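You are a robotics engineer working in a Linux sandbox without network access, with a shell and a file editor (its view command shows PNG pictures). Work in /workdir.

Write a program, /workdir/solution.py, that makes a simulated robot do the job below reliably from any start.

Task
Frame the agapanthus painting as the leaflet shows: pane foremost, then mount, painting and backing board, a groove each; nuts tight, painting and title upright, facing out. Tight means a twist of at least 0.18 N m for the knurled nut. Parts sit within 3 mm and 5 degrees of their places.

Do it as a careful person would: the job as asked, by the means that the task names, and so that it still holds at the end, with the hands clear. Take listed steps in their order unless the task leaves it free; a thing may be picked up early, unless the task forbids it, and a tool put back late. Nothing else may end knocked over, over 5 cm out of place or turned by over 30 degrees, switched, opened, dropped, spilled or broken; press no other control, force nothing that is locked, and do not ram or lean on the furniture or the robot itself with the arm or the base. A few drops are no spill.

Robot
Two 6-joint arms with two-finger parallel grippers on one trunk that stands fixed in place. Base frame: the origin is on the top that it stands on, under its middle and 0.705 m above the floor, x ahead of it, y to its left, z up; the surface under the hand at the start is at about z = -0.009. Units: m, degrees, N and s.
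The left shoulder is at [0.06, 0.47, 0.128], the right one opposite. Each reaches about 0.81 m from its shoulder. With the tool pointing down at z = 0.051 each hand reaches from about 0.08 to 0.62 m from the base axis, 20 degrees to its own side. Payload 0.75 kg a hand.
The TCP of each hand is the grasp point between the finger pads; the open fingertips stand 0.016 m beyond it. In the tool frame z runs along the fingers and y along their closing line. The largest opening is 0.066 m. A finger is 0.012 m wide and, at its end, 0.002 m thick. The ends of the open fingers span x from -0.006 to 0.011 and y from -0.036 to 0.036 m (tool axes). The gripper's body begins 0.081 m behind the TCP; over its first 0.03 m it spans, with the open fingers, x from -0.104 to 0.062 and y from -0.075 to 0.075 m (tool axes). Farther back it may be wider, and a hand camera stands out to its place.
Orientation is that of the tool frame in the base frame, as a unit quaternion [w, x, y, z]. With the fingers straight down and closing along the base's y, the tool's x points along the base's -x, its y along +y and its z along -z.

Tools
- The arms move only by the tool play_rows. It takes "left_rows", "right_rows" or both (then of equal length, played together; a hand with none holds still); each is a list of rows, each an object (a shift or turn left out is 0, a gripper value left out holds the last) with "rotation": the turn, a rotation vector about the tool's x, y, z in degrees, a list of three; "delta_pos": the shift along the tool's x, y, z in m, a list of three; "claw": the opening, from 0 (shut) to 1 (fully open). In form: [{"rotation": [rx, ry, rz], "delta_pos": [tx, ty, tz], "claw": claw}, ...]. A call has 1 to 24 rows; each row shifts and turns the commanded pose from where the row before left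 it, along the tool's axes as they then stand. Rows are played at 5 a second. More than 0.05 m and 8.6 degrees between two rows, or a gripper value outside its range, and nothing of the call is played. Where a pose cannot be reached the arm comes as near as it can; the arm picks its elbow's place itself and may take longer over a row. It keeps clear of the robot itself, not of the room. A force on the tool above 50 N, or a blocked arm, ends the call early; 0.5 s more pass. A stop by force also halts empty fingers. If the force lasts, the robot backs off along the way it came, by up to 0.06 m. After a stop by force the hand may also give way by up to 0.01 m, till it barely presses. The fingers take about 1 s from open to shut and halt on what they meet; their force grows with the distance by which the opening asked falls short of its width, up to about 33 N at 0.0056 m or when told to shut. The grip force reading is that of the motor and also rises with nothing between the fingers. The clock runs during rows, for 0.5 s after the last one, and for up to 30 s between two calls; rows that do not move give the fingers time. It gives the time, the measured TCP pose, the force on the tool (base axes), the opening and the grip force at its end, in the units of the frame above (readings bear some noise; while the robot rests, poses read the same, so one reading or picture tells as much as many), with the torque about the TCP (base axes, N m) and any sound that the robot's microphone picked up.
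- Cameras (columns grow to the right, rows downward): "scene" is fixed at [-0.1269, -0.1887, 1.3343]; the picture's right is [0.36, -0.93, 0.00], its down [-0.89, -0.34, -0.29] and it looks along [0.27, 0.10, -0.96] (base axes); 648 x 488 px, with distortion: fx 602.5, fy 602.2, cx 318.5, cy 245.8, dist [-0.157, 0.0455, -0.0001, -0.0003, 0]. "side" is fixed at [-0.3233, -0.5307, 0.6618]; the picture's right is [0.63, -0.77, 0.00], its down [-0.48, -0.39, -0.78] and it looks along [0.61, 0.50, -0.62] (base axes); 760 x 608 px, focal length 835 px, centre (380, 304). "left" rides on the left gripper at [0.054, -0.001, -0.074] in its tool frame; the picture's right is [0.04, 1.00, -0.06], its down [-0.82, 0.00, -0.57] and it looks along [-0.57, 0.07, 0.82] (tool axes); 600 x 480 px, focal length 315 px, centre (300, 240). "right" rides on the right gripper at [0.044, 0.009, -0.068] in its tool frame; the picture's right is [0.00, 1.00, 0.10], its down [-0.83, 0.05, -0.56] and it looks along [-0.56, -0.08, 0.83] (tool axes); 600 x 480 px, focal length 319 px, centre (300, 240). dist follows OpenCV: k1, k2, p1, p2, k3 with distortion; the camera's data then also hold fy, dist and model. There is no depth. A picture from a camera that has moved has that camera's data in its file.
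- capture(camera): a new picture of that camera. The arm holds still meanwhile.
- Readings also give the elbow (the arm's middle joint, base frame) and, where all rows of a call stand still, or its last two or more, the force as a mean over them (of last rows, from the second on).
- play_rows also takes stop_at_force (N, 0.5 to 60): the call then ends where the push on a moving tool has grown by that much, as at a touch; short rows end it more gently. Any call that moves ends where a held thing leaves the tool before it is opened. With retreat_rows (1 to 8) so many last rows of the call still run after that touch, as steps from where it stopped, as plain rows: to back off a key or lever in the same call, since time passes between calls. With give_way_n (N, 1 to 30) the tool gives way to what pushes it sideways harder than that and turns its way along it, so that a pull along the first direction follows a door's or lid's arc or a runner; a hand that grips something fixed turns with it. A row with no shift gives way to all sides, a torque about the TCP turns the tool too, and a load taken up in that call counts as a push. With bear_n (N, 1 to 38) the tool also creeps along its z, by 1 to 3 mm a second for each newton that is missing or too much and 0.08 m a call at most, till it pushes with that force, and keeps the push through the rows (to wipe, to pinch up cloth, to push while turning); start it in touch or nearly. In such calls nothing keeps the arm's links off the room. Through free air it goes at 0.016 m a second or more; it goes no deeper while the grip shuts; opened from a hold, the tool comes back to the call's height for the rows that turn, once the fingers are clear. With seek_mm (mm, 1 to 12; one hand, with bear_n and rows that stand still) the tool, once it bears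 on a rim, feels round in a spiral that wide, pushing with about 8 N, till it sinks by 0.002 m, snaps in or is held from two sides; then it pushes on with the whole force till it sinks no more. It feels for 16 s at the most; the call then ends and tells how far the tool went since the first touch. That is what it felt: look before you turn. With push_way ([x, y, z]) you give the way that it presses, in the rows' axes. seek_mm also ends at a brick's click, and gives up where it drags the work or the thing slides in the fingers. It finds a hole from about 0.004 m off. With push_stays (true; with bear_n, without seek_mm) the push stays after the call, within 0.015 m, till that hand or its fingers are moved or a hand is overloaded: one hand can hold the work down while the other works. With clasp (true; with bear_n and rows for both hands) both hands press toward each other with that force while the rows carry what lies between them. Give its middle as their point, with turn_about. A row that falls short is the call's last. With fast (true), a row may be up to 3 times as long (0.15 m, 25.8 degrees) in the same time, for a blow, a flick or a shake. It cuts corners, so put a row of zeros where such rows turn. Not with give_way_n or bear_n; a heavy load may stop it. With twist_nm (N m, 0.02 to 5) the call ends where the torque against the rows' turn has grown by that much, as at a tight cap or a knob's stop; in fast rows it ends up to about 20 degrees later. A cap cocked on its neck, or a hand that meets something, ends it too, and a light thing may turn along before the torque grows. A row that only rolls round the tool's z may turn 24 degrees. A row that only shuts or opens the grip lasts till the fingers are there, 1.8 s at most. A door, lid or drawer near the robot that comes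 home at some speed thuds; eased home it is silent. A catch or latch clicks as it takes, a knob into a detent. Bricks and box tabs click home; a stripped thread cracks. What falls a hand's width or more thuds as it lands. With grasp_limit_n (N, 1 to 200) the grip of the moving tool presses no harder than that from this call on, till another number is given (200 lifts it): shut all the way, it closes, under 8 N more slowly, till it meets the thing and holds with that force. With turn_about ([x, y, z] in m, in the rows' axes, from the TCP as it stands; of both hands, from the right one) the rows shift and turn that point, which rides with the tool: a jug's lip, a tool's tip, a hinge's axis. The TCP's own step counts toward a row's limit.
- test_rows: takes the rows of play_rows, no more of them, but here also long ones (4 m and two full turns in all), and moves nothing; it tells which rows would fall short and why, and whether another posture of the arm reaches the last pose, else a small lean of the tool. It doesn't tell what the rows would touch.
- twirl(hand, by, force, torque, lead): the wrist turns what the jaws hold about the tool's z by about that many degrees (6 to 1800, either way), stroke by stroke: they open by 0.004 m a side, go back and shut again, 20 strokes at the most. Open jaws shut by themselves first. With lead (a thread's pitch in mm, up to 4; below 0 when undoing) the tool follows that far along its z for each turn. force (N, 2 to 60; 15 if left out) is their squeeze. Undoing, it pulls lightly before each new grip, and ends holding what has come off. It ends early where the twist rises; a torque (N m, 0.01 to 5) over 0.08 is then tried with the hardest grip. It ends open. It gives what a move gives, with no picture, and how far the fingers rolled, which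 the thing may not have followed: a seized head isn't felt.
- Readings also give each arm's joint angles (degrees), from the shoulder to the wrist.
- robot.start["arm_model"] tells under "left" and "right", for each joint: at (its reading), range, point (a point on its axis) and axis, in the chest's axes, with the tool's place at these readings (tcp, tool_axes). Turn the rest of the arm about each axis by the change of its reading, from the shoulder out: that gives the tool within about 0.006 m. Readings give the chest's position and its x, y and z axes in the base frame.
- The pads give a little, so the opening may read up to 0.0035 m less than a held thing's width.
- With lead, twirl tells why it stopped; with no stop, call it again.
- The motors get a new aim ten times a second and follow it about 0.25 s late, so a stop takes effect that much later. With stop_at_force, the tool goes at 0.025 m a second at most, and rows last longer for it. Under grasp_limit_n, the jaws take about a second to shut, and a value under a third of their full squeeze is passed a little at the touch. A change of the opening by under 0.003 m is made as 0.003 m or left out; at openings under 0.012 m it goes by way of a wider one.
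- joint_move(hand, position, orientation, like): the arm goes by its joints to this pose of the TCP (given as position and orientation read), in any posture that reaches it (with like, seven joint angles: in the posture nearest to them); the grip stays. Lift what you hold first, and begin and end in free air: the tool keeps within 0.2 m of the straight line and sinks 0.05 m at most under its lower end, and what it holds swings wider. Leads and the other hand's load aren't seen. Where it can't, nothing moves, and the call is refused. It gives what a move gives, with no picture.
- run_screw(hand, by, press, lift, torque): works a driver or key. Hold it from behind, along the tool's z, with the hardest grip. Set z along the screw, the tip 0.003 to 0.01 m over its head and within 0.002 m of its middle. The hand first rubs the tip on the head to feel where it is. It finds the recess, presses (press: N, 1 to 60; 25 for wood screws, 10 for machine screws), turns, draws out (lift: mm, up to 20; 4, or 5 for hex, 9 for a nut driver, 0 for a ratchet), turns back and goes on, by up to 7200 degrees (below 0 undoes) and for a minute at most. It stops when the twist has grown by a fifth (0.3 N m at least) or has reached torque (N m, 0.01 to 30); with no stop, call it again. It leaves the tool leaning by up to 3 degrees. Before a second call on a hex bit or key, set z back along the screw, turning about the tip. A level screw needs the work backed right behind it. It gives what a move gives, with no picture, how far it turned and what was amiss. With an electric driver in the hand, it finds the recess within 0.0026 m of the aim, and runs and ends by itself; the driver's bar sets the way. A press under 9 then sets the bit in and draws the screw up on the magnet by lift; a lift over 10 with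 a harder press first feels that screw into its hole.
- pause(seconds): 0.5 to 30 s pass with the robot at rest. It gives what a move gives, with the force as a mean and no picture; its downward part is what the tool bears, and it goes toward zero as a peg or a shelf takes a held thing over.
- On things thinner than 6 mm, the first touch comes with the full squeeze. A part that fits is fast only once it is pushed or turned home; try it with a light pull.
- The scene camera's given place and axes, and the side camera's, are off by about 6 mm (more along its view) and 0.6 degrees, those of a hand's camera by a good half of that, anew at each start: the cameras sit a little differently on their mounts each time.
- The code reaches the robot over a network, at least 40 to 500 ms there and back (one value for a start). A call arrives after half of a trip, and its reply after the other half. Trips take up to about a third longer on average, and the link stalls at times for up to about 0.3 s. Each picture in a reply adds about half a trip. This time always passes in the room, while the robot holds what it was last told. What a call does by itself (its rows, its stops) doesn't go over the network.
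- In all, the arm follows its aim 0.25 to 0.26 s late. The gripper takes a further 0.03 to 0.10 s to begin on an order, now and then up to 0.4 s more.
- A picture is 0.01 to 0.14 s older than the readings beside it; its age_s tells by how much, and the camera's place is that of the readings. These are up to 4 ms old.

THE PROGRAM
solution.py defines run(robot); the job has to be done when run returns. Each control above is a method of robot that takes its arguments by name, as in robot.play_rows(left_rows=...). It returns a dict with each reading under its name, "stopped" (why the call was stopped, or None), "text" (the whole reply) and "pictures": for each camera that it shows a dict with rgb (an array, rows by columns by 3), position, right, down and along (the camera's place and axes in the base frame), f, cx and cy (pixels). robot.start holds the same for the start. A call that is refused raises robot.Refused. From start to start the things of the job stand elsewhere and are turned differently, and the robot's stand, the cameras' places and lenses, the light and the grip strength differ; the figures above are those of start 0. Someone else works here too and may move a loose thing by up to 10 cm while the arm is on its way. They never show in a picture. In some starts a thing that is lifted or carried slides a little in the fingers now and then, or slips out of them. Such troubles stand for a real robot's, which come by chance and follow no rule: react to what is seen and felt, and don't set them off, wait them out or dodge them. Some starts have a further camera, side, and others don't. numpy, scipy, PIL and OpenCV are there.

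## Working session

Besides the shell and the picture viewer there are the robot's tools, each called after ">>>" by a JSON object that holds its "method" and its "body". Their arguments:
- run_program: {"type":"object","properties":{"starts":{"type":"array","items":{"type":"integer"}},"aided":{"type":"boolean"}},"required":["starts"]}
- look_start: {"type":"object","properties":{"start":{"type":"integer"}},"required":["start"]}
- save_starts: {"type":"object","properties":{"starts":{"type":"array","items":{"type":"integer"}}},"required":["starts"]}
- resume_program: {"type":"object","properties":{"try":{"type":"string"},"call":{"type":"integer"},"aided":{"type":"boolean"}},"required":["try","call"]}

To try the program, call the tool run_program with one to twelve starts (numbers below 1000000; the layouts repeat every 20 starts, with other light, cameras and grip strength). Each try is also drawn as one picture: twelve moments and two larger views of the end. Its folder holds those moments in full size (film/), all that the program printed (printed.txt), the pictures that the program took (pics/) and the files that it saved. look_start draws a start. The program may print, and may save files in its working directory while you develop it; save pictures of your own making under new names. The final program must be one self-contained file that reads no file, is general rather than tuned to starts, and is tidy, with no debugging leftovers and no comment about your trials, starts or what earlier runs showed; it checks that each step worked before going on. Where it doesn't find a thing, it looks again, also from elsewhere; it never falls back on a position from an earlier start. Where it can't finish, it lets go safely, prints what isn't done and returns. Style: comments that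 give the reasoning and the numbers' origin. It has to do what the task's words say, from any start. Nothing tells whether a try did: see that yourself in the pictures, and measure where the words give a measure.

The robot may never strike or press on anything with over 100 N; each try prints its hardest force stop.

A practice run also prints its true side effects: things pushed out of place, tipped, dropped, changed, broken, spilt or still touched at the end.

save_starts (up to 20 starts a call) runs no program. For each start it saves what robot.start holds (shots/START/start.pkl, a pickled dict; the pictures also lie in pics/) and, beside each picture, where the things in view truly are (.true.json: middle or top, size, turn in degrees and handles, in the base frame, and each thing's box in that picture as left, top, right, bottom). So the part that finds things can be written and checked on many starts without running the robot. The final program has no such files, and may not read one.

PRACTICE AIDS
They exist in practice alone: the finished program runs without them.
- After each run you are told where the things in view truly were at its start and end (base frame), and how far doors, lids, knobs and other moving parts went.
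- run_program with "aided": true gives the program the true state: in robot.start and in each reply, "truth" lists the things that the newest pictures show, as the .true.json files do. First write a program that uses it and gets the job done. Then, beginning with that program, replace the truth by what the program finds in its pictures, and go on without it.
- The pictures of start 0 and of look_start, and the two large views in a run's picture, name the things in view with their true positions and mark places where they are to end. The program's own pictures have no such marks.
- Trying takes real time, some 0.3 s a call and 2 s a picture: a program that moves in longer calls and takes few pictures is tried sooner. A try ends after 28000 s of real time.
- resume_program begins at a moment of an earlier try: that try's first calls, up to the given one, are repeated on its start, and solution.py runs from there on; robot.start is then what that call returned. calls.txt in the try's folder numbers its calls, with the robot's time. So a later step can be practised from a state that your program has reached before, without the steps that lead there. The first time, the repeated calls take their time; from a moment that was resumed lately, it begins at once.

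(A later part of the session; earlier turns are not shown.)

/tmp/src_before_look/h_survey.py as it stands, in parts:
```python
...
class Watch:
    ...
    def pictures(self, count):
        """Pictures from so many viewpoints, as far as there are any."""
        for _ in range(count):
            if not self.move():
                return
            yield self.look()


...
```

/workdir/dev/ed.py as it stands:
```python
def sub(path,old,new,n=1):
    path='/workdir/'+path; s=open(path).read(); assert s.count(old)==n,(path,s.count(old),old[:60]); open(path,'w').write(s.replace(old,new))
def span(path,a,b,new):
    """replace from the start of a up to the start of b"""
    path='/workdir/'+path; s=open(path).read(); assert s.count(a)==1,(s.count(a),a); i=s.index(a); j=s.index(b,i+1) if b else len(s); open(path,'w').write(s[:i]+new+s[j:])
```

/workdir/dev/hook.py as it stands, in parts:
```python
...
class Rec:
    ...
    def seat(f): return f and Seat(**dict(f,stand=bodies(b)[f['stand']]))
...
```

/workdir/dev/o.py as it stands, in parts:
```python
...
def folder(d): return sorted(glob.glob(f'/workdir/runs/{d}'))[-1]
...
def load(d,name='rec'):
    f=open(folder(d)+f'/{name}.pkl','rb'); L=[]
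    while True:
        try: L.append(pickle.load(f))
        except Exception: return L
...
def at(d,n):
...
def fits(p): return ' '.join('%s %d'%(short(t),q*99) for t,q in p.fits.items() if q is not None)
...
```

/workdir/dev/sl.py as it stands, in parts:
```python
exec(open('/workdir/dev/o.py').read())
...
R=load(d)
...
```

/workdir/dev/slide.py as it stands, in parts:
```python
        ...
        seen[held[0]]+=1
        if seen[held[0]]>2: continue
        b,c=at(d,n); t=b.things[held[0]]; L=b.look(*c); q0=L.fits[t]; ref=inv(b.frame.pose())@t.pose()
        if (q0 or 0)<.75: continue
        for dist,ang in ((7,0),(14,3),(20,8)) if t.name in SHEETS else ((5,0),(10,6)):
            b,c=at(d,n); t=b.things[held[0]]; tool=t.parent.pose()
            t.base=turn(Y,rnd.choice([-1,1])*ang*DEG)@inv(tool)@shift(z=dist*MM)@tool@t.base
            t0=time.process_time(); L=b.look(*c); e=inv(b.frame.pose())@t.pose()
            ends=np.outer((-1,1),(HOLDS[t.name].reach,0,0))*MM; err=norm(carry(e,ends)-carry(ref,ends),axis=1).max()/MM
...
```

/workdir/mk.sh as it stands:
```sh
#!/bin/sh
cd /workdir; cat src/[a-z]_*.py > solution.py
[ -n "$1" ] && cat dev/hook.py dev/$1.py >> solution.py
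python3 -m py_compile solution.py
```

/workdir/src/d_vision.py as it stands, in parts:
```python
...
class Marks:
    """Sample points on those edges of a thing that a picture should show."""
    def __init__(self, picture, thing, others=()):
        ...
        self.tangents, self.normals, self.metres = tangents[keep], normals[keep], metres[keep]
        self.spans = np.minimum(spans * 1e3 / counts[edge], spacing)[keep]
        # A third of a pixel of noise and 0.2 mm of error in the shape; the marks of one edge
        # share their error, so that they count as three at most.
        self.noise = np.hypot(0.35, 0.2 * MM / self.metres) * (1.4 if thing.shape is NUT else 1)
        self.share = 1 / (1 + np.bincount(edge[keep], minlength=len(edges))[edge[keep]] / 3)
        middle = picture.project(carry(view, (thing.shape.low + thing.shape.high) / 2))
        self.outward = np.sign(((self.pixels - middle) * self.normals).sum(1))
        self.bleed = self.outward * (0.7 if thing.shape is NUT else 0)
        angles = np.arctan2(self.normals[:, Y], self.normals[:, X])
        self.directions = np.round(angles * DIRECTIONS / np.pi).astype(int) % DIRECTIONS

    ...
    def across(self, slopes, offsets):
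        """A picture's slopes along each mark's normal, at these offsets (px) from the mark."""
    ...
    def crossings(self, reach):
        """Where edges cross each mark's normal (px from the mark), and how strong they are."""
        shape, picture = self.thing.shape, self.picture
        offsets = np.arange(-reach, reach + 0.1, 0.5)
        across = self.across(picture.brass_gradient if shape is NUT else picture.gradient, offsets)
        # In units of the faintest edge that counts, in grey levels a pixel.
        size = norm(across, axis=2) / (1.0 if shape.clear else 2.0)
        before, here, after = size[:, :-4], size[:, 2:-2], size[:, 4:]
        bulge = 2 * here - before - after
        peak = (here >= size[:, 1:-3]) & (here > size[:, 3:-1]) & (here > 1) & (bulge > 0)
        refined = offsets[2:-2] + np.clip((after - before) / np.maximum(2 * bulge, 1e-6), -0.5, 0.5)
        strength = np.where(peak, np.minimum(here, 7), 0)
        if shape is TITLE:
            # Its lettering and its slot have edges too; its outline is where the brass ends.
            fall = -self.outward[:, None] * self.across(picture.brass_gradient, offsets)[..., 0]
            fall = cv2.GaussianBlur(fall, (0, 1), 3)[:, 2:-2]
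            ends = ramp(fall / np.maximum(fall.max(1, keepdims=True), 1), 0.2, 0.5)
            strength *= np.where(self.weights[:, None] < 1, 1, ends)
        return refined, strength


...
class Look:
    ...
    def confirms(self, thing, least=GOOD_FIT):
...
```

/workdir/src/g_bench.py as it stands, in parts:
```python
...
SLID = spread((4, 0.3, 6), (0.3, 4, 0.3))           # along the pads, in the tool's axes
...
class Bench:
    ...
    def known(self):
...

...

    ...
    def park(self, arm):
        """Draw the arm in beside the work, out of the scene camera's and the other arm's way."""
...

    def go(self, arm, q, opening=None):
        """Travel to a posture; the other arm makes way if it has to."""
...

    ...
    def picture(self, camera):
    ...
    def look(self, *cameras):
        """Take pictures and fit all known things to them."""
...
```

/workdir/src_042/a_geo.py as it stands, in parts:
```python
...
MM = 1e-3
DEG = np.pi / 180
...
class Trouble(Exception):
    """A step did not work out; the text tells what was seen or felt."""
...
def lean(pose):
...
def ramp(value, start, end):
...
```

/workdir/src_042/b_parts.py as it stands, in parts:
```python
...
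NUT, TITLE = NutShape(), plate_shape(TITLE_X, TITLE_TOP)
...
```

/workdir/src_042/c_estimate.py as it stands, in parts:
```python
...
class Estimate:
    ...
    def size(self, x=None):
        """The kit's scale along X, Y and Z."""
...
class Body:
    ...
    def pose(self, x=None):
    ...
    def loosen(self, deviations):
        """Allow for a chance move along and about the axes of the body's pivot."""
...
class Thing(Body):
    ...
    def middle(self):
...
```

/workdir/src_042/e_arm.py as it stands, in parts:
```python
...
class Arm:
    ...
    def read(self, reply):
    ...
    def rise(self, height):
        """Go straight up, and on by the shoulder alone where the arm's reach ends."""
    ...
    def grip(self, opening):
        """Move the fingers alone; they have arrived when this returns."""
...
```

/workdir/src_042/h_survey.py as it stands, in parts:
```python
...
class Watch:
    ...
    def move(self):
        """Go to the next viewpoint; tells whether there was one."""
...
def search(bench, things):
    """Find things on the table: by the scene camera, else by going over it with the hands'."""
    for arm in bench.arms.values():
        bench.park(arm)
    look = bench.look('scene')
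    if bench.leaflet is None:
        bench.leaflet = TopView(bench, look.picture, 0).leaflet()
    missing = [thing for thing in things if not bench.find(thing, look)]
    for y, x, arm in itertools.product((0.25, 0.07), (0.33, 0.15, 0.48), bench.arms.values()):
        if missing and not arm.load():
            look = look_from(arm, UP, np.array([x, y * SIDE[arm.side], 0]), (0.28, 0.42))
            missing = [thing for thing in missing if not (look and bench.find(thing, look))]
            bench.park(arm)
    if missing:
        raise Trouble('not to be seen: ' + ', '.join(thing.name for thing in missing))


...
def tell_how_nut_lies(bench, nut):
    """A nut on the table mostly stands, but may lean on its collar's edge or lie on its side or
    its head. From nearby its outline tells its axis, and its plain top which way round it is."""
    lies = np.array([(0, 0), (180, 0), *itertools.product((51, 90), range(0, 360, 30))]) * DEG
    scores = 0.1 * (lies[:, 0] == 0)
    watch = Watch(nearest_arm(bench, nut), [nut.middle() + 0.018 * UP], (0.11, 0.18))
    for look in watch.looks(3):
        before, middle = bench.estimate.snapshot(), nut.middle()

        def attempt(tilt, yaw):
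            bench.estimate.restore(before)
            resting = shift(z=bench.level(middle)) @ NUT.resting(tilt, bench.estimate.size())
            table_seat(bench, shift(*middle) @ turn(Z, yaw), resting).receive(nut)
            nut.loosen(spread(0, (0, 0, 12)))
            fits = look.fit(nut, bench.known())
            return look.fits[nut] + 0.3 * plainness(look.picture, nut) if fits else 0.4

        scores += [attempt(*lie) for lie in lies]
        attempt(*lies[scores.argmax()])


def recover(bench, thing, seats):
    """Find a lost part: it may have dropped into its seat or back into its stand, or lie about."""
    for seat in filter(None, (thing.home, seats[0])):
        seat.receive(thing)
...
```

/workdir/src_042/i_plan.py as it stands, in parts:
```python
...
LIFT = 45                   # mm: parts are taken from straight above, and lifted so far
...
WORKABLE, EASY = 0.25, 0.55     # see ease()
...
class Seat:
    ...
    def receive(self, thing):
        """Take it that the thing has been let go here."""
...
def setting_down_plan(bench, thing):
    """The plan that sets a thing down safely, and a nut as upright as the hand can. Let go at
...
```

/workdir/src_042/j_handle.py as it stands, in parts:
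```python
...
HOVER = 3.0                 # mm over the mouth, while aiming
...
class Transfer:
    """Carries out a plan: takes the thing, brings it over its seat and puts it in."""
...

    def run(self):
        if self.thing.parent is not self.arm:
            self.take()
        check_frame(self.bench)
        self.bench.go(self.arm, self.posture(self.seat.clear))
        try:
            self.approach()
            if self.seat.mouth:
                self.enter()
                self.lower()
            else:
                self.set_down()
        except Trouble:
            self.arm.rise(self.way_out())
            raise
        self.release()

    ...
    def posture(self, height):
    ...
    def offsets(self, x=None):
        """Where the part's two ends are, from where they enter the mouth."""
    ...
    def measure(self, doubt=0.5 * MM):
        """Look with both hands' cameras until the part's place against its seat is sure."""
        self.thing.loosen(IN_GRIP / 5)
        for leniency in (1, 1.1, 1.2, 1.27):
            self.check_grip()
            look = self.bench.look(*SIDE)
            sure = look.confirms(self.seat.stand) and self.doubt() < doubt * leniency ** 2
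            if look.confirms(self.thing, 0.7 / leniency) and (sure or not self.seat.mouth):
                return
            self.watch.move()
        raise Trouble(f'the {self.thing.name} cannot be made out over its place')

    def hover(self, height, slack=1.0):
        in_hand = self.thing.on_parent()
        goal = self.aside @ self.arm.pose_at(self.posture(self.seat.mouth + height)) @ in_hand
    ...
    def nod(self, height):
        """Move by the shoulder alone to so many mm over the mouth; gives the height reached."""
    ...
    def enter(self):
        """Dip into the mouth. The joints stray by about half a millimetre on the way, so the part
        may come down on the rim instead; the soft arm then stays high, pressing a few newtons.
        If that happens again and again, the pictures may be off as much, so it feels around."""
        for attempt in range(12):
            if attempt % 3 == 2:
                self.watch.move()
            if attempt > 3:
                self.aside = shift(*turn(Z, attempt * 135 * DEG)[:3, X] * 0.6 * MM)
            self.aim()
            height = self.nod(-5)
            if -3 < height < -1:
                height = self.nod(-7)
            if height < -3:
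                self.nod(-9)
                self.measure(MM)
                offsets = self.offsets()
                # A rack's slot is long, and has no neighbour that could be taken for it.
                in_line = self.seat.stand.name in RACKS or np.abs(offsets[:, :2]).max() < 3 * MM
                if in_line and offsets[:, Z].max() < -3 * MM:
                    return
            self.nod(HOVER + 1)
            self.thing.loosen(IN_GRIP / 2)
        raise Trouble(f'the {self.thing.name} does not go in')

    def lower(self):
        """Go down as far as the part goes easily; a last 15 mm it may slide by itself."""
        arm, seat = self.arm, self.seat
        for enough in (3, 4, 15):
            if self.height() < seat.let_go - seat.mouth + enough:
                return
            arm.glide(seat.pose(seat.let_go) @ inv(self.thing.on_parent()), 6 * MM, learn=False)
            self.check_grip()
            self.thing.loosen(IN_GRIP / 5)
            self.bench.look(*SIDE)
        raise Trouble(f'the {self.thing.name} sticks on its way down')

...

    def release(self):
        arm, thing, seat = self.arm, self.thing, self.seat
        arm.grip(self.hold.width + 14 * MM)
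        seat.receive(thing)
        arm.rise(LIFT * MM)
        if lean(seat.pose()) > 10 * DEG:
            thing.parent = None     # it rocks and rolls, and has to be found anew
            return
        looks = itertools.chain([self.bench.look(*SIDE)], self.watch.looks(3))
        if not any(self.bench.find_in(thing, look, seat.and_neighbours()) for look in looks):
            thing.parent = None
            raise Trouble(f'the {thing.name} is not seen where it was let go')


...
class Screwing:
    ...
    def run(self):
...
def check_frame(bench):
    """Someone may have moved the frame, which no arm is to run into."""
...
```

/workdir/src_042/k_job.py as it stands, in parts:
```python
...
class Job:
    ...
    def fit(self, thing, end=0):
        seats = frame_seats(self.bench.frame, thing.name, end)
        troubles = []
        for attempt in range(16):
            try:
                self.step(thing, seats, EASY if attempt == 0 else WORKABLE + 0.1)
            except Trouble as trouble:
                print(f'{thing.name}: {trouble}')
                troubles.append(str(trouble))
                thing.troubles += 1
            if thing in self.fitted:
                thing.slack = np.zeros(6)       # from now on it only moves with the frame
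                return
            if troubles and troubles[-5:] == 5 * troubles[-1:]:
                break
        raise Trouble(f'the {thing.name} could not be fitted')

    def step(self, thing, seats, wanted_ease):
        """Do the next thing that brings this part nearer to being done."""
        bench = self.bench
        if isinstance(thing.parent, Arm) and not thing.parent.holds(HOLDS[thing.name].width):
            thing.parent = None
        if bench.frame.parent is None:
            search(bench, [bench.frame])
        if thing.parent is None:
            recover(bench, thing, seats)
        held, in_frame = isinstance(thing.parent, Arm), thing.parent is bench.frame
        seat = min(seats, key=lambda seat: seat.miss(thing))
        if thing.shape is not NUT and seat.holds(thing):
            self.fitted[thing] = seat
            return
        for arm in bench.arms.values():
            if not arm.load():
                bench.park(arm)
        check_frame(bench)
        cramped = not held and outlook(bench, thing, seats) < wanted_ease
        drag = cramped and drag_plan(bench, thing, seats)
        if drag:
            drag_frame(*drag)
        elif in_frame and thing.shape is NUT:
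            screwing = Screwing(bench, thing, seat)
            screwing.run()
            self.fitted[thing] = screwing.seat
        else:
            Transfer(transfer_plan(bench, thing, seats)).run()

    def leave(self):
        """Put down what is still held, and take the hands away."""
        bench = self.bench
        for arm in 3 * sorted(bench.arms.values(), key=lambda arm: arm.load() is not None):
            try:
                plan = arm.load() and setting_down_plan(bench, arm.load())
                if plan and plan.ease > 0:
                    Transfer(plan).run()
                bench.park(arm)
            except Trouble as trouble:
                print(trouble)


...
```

View /workdir/v/m.png

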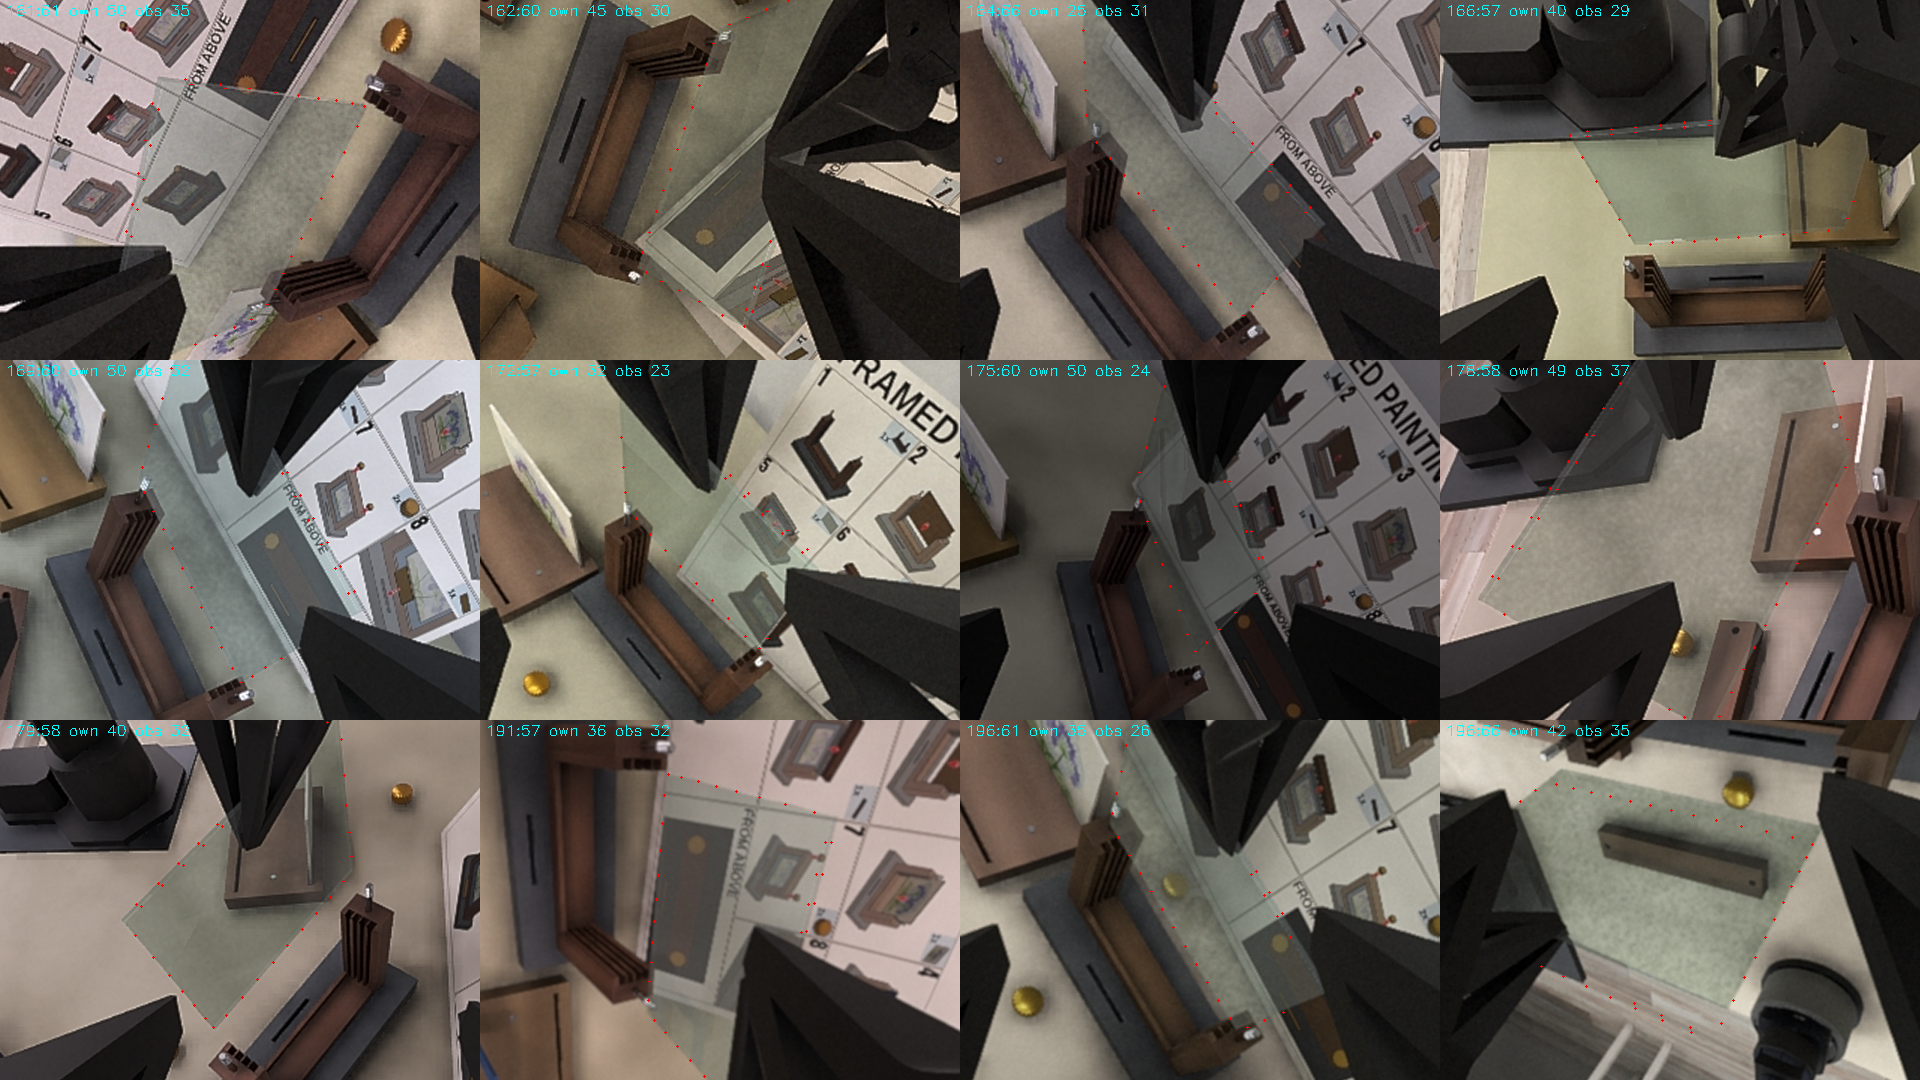

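```bash
cd /workdir && cat > dev/pg.py <<'EOF'
exec(open('/workdir/dev/o.py').read())
for d in sorted(glob.glob('runs/04[12]*')):
    d=d[5:]
    if '196' in d: continue
    k=0; out=''
    for n,c,st in load(d,'states'):
        if len(c)==2 and str(st['B']['pane']['parent']).startswith('arm'):
            k+=1
            if k!=2: continue
            b,c=at(d,n); L=b.look(*c); t=b.things['pane']
            for p in (L.pictures[t.parent.side=='left'],L.pictures[t.parent.side!='left']):
                m=Marks(p,t,b.known()); off=np.arange(-20,20.1,.5)
                f=-m.outward[:,None]*m.across(p.brass_gradient,off)[...,1]; f=cv2.GaussianBlur(f,(0,1),3)[m.weights==1]
                out+=' | at %s else %s'%(np.percentile(f[:,40],[10,25,50]).round(2),np.percentile(f[:,abs(off)>6],[50,75,90]).round(2))
    print(d[-3:],out)
EOF
OMP_NUM_THREADS=1 python3 dev/pg.py
```

```text
160  | at [0.44 0.46 0.52] else [0.01 0.04 0.3 ] | at [0.13 0.39 0.53] else [0.   0.13 0.37]
163  | at [0.31 0.32 0.35] else [0.   0.09 0.24] | at [0.13 0.26 0.37] else [-0.    0.09  0.33]
165  | at [0.18 0.2  0.27] else [-0.    0.03  0.38] | at [0.98 1.04 1.14] else [-0.11  0.01  0.1 ]
170  | at [0.44 0.45 0.46] else [-0.01  0.02  0.14] | at [0.13 0.2  0.6 ] else [0.   0.1  0.35]
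171  | at [0.03 0.06 0.36] else [0.01 0.06 0.22] | at [0.23 0.47 0.74] else [-0.02  0.06  0.27]
173  | at [0.09 0.22 0.44] else [0.   0.05 0.22] | at [0.34 0.53 0.85] else [-0.03  0.01  0.14]
174  | at [0.04 0.17 0.29] else [0.02 0.07 0.27] | at [0.23 0.33 0.66] else [-0.02  0.05  0.28]
176  | at [-0.03  0.24  0.41] else [0.   0.06 0.27] | at [0.13 0.98 1.12] else [-0.04  0.02  0.16]
177  | at [0.29 0.32 0.34] else [-0.    0.02  0.07] | at [0.3  0.34 0.47] else [-0.05  0.02  0.09]
188  | at [0.17 0.27 0.33] else [0.   0.06 0.44] | at [0.25 0.36 0.59] else [-0.03  0.02  0.12]
161  | at [0.28 0.34 0.44] else [0.01 0.09 0.36] | at [0.38 0.78 1.01] else [-0.11  0.    0.11]
162  | at [0.05 0.09 0.34] else [0.01 0.06 0.27] | at [0.23 0.3  0.37] else [0.   0.13 0.4 ]
164  | at [0.03 0.14 0.41] else [0.01 0.08 0.51] | at [0.18 0.78 0.83] else [-0.04  0.01  0.09]
166  | at [0.3  0.32 0.35] else [0.01 0.03 0.24] | at [0.1  0.29 0.4 ] else [-0.01  0.07  0.23]
167  | at [0.17 0.25 0.78] else [0.01 0.12 0.36] | at [0.36 0.4  0.97] else [-0.05  0.01  0.06]
169  | at [0.19 0.31 0.35] else [0.01 0.04 0.33] | at [0.04 0.49 0.87] else [-0.04  0.03  0.15]
172  | at [-0.03  0.11  0.45] else [0.01 0.08 0.22] | at [0.09 0.25 0.46] else [-0.03  0.04  0.17]
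175  | at [0.03 0.22 0.39] else [0.   0.06 0.24] | at [0.3  0.34 0.89] else [-0.05  0.02  0.09]
178  | at [0.37 0.4  0.43] else [-0.01  0.02  0.12] | at [0.28 0.33 0.51] else [-0.    0.14  0.49]
179  | at [0.42 0.43 0.46] else [-0.01  0.01  0.09] | at [-0.15  0.46  0.51] else [-0.02  0.02  0.12]
191  | at [0.41 0.43 0.45] else [0.01 0.04 0.13] | at [0.42 0.54 0.65] else [-0.04  0.04  0.21]
```

```bash
cd /workdir && cat > /tmp/e3.py <<'EOF'
import sys; sys.path.insert(0,'dev')
from ed import *
span('src/d_vision.py','        if shape is TITLE:','        return refined, strength', '''        if shape is TITLE or shape.clear:
            # Other edges abound: the title's lettering and slot, and all that shows through the
            # pane. Their outline is where the brass ends, or the pane's faint green.
            falls = -self.outward[:, None, None] * self.across(picture.hue_gradient, offsets)
            yellow, green, _ = np.moveaxis(cv2.GaussianBlur(falls, (0, 1), 3)[:, 2:-2], -1, 0)
            ends = (ramp(green, 0.05, 0.3) if shape.clear else
                    ramp(yellow / np.maximum(yellow.max(1, keepdims=True), 1), 0.2, 0.5))
            strength *= np.where(self.weights[:, None] < 1, 1, ends)
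''')
EOF
python3 /tmp/e3.py; sed -i 's/brass_gradient/hue_gradient/g' src/*.py dev/pg.py; cat > /tmp/sl.sh <<'EOF'
export OMP_NUM_THREADS=1; cd /workdir
(python3 dev/slide.py $1 042_start161 042_start162 042_start164 042_start166 042_start169 042_start172 042_start175 042_start178 042_start179 042_start191 > /tmp/a.txt 2>&1 &  python3 dev/slide.py $1 $(cd runs; ls -d 041*) > /tmp/b.txt 2>&1; wait); cat /tmp/a.txt /tmp/b.txt
EOF
sed -i 's/for dist,ang in ((7,0),(14,3),(20,8)) if t.name in SHEETS else ((5,0),(10,6)):/for dist,ang in ((7,0),(15,3)) if t.name in SHEETS else ((5,0),(9,3)):/; s/e<1.2/e<2.5/; s/e>=1.2/e>=2.5/' dev/slide.py; sed -i "s/        if (q0 or 0)<.75: continue/        Q.append(q0 or 0)\n        if (q0 or 0)<.7: continue/; s/^names=/Q=[]; names=/" dev/slide.py; echo "print('base',np.percentile(Q,[0,10,25,50]))" >> dev/slide.py; sh /tmp/sl.sh pane
```

```text
('pane', 7) ok 17/20 t 0.6 161@61:6/76 172@63:3/84 175@60:9/72
('pane', 15) ok 13/20 t 0.6 164@66:3/77 166@62:5/86 169@60:3/69 172@57:8/70 172@63:3/79 175@60:5/69 191@57:4/74
base [0.74 0.77 0.83 0.9 ]
('pane', 7) ok 20/20 t 0.6 
('pane', 15) ok 16/20 t 0.7 160@58:3/79 165@60:3/83 173@62:6/67 176@60:8/78
base [0.76 0.83 0.85 0.9 ]
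```

```bash
cd /workdir && sed -i 's/            t0=time.process_time(); L=b.look/            if seen[held[0]]==1 and os.environ.get("W"): t.loosen(float(os.environ["W"])*SLID)\n            t0=time.process_time(); L=b.look/; s/if seen\[held\[0\]\]>2: continue/if seen[held[0]]>1: continue/; s/((7,0),(15,3)) if/((0,0),(7,0),(15,3)) if/; s/else ((5,0),(9,3))/else ((0,0),(5,0),(9,3))/' dev/slide.py; W=1 sh /tmp/sl.sh pane;  W=1 sh /tmp/sl.sh title,nut; sh /tmp/sl.sh title,nut
```

```text
('pane', 0) ok 10/10 t 0.6 
('pane', 7) ok 10/10 t 0.6 
('pane', 15) ok 7/10 t 0.6 172@57:8/70 175@60:5/69 178@58:21/54
base [0.77 0.78 0.82 0.91]
('pane', 0) ok 10/10 t 0.6 
('pane', 7) ok 10/10 t 0.6 
('pane', 15) ok 9/10 t 0.7 160@58:3/72
base [0.76 0.82 0.85 0.89]
(' nut', 0) ok 19/19 t 0.6 
(' nut', 5) ok 19/19 t 0.6 
(' nut', 9) ok 19/19 t 0.6 
('itle', 0) ok 10/10 t 0.7 
('itle', 5) ok 10/10 t 0.8 
('itle', 9) ok 5/10 t 0.8 161@803:11/80 164@829:5/90 169@844:16/82 172@844:14/91 178@727:11/87
base [0.   0.93 0.96 0.97]
(' nut', 0) ok 20/20 t 0.6 
(' nut', 5) ok 20/20 t 0.6 
(' nut', 9) ok 20/20 t 0.6 
('itle', 0) ok 9/10 t 0.7 173@727:4/82
('itle', 5) ok 9/10 t 0.7 177@710:8/91
('itle', 9) ok 6/10 t 0.7 160@586:8/78 163@1797:7/90 170@734:12/87 177@710:8/91
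base [0.88 0.94 0.97 0.98]
(' nut', 0) ok 19/19 t 0.6 
(' nut', 5) ok 19/19 t 0.6 
(' nut', 9) ok 16/19 t 0.6 161@313:3/90 175@346:4/94 178@346:3/86
('itle', 0) ok 10/10 t 0.7 
('itle', 5) ok 10/10 t 0.7 
('itle', 9) ok 6/10 t 0.7 166@810:9/99 169@844:8/90 175@734:8/93 178@727:12/90
base [0.   0.93 0.96 0.97]
(' nut', 0) ok 20/20 t 0.5 
(' nut', 5) ok 20/20 t 0.5 
(' nut', 9) ok 19/20 t 0.6 188@284:3/92
('itle', 0) ok 10/10 t 0.7 
('itle', 5) ok 9/10 t 0.7 173@727:5/84
('itle', 9) ok 5/10 t 0.8 163@1797:10/80 170@734:5/99 173@727:6/82 174@665:9/91 177@710:7/91
base [0.88 0.94 0.97 0.98]
```

```bash
cd /workdir && cat > /tmp/e4.py <<'EOF'
import sys; sys.path.insert(0,'dev')
from ed import *
sub('src/j_handle.py','look.confirms(self.thing, 0.7 / leniency)','look.confirms(self.thing, 0.8 / leniency)')
sub('src/j_handle.py','''        self.watch.move()
        self.measure(1.5 * MM)
''','''        self.watch.move()
        if self.thing.shape.clear:
            self.thing.loosen(SLID)     # its fit alone would not show that it has slid
        self.measure(1.5 * MM)
''')
sub('src/j_handle.py','''                if in_line and offsets[:, Z].max() < -3 * MM:
                    return
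            self.nod(HOVER + 1)
''','''                if in_line and offsets[:, Z].max() < -2.6 * MM * self.bench.estimate.size()[Z]:
                    return
            if self.nod(HOVER + 1) < 1 and height < -2 and self.caught():
                return
''')
sub('src/j_handle.py','''    def lower(self):
''','''    def caught(self):
        """A nut sinks so little before it meets the thread that this is hard to see. But once
        there, it does not come off under a light pull."""
        if self.thing.shape is not NUT:
            return False
        self.nod(HOVER + 4)
        self.measure(MM)
        height = self.height()
        if height < 1:
            self.nod(-3)
        return height < 1

    def lower(self):
''')
sub('src/h_survey.py','''        scores += [attempt(*lie) for lie in lies]
        attempt(*lies[scores.argmax()])
''','''        scores += [attempt(*lie) for lie in lies]
        attempt(*lies[scores.argmax()])
        seen.append(look.confirms(nut))
    if seen and not any(seen):
        nut.parent = None
        raise Trouble(f'what looked like the {nut.name} from afar does not from nearby')
''')
sub('src/h_survey.py','''    scores = 0.1 * (lies[:, 0] == 0)
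''','''    scores, seen = 0.1 * (lies[:, 0] == 0), []
''')
sub('src/k_job.py','''        if thing.parent is None:
            recover(bench, thing, seats)
''','''        if thing.parent is None:
            self.stand_back()
            recover(bench, thing, seats)
''')
sub('src/k_job.py','''        for arm in bench.arms.values():
            if not arm.load():
                bench.park(arm)
        check_frame(bench)
        cramped''','''        self.stand_back()
        cramped''')
sub('src/k_job.py','''    def leave(self):
''','''    def stand_back(self):
        for arm in self.bench.arms.values():
            if not arm.load():
                self.bench.park(arm)
        check_frame(self.bench)

    def leave(self):
''')
sub('src/k_job.py','''            if troubles and troubles[-5:] == 5 * troubles[-1:]:
                break
''','''            repeats = len(list(itertools.takewhile(troubles[-1:].count, troubles[::-1])))
            if repeats == 5:
                break
            if repeats == 3 and thing.parent is self.bench.table:
                thing.parent = None     # perhaps it is not where it is taken to be
''')
span('src/k_job.py','        for arm in 3 * sorted(','\n\ndef run(','''        arms = sorted(bench.arms.values(), key=lambda arm: arm.load() is not None)
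        ways = 2 * [Transfer.run] + 2 * [Transfer.put_down_unseen]
        for put_down, arm in itertools.product(ways, arms):
            try:
                plan = arm.load() and setting_down_plan(bench, arm.load())
                if plan and plan.ease > 0:
                    put_down(Transfer(plan))
                bench.park(arm)
            except Trouble as trouble:
                print(trouble)
''')
sub('src/j_handle.py','''    def release(self):
''','''    def put_down_unseen(self):
        """The last resort, to be rid of a part that cannot be made out."""
        self.bench.go(self.arm, self.posture(self.seat.clear))
        self.nod(-5)
        self.arm.grip(self.hold.opening)
        self.seat.receive(self.thing)
        self.arm.rise(LIFT * MM)

    def release(self):
''')
EOF
python3 /tmp/e4.py; sed -n 36,60p src/k_job.py
```

```text
    def fit(self, thing, end=0):
        seats = frame_seats(self.bench.frame, thing.name, end)
        troubles = []
        for attempt in range(16):
            try:
                self.step(thing, seats, EASY if attempt == 0 else WORKABLE + 0.1)
            except Trouble as trouble:
                print(f'{thing.name}: {trouble}')
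                troubles.append(str(trouble))
                thing.troubles += 1
            if thing in self.fitted:
                thing.slack = np.zeros(6)       # from now on it only moves with the frame
                return
            repeats = len(list(itertools.takewhile(troubles[-1:].count, troubles[::-1])))
            if repeats == 5:
                break
            if repeats == 3 and thing.parent is self.bench.table:
                thing.parent = None     # perhaps it is not where it is taken to be
        raise Trouble(f'the {thing.name} could not be fitted')

    def step(self, thing, seats, wanted_ease):
        """Do the next thing that brings this part nearer to being done."""
        bench = self.bench
        if isinstance(thing.parent, Arm) and not thing.parent.holds(HOLDS[thing.name].width):
            thing.parent = None
```

```bash
cd /workdir && cat > /tmp/e5.py <<'EOF'
import sys; sys.path.insert(0,'dev')
from ed import *
span('src/k_job.py','        troubles = []\n',"        raise Trouble(f'the {thing.name} could not be fitted')",'''        last, repeats = None, 0
        for attempt in range(16):
            try:
                self.step(thing, seats, EASY if attempt == 0 else WORKABLE + 0.1)
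            except Trouble as trouble:
                print(f'{thing.name}: {trouble}')
                thing.troubles += 1
                last, repeats = str(trouble), repeats + 1 if str(trouble) == last else 1
                if repeats == 5:
                    break
                if repeats == 2 and thing.parent is self.bench.table:
                    thing.parent = None         # perhaps it is not where it is taken to be
            if thing in self.fitted:
                thing.slack = np.zeros(6)       # from now on it only moves with the frame
                return
''')
EOF
python3 /tmp/e5.py; awk 'length>100 {print FILENAME": "FNR}' src/[a-z]_*.py; ./mk.sh t_all
cat > dev/pr.py <<'EOF'
"""pane fits when not held: old (logged) vs new"""
exec(open('/workdir/dev/o.py').read())
import re,collections
S=collections.defaultdict(list)
for d in sys.argv[1:]:
    old={int(l.split()[0]):int(m.group(1)) for l in open(folder(d)+'/log.txt') if ' look ' in l and (m:=re.search(r'pane (\d+)',l))}
    start=[int(l.split()[0]) for l in open(folder(d)+'/log.txt') if '=====' in l]
    for n,c,st in load(d,'states'):
        par=str(st['B']['pane']['parent'])
        if not start[0]<n<start[1] or par.startswith('arm') or c==('scene',): continue
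        b,c=at(d,n); L=b.look(*c); q=L.fits.get(b.things['pane'])
        S[par[-4:]].append('%d>%d'%(old.get(n+len(c)-1,-1),-1 if q is None else q*99))
for k,v in S.items(): print(k,' '.join(v))
EOF
OMP_NUM_THREADS=1 python3 dev/pr.py $(cd runs; ls -d 04[12]*)
```

```text
rack 93>60 94>94 96>84 91>52 96>96 96>93 99>99 99>99 99>96 99>96 94>86 94>89 99>89 79>74 91>91 94>94 92>92 90>90 93>93 99>99 99>99 96>96 96>96 85>85 93>93 96>96 83>83 85>83 96>96 96>96 96>96 99>99 87>87 94>94 92>92 99>99 96>96 99>99 83>83 89>89 93>88 99>92 99>99 79>79
rame 89>68 75>48 93>93 86>82 85>75 89>89 79>79 96>72 82>82 96>96 92>92 95>74 84>84 91>70 93>93 97>97 99>99 99>99 78>58 96>96 88>85
```

```bash
cd /workdir && cat > /tmp/e6.py <<'EOF'
import sys; sys.path.insert(0,'dev')
from ed import *
sub('src/d_vision.py','''        self.bleed = self.outward''','''        self.face_on = abs(back[Y, 3]) > 0.3 * norm(back[:3, 3])
        self.bleed = self.outward''')
sub('src/d_vision.py','if shape is TITLE or shape.clear:','if shape is TITLE or shape.clear and self.face_on:')
EOF
python3 /tmp/e6.py; OMP_NUM_THREADS=1 python3 dev/pr.py $(cd runs; ls -d 04[12]*);  W=1 sh /tmp/sl.sh pane; cat > /tmp/t.py <<'EOF'
exec(open('/workdir/dev/o.py').read())
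for n in (61,66,73,82,101,105):
  for w in (0,1):
    b,c=at('042_start196',n); t=b.things['pane']; t.loosen(w*SLID); L=b.look(*c)
    u=[u for u in load('042_start196')[n][2]['truth'] if 'pane' in u['name']][0]
    print(n,w,'%.2f'%L.fits[t],((u['centre']-t.middle())/MM).round(1),u['tilt'],'%.1f'%(lean(t.pose())/DEG))
EOF
OMP_NUM_THREADS=1 python3 /tmp/t.py
```

```text
rack 93>93 94>94 96>96 91>91 96>96 96>91 99>99 99>99 99>99 99>99 94>94 94>94 99>99 79>79 91>91 94>94 92>92 90>90 93>93 99>99 99>99 96>96 96>96 85>85 93>93 96>96 83>83 85>85 96>96 96>96 96>96 99>99 87>87 94>94 92>92 99>99 96>96 99>99 83>83 89>89 93>93 99>99 99>99 79>79
rame 89>89 75>73 93>93 86>86 85>85 89>89 79>79 96>96 82>82 96>96 92>92 95>95 84>84 91>89 93>93 97>97 99>99 99>99 78>78 96>96 88>88
('pane', 0) ok 10/10 t 0.6 
('pane', 7) ok 9/10 t 0.6 164@66:3/78
('pane', 15) ok 6/10 t 0.6 161@61:12/71 164@66:3/74 172@57:10/75 175@60:5/71
base [0.85 0.86 0.88 0.92]
('pane', 0) ok 10/10 t 0.6 
('pane', 7) ok 9/10 t 0.6 176@60:3/91
('pane', 15) ok 7/10 t 0.7 171@56:3/77 173@62:6/77 176@60:5/72
base [0.83 0.84 0.87 0.91]
61 0 0.91 [-1.8  3.1 -2.2] 3 3.6
61 1 0.91 [-1.8  3.1 -2.2] 3 3.6
66 0 0.74 [-1.8  1.9 -1.3] 3 3.4
66 1 0.74 [-1.8  1.9 -1.4] 3 3.3
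73 0 0.95 [-2.   1.6 -1. ] 2 2.1
73 1 0.95 [-1.9  1.5 -0.8] 2 2.2
82 0 0.90 [-2.   2.4 -1.1] 2 2.1
82 1 0.90 [-2.   2.4 -1.1] 2 2.1
101 0 0.85 [-1.7  1.6 -2. ] 4 4.4
101 1 0.87 [-1.7  1.7 -2.1] 4 4.3
105 0 0.80 [-1.8  2.  -2.4] 4 4.2
105 1 0.80 [-1.8  2.  -2.4] 4 4.2
```

```bash
cd /workdir && ./mk.sh t_all
```

```text
(no output)
```

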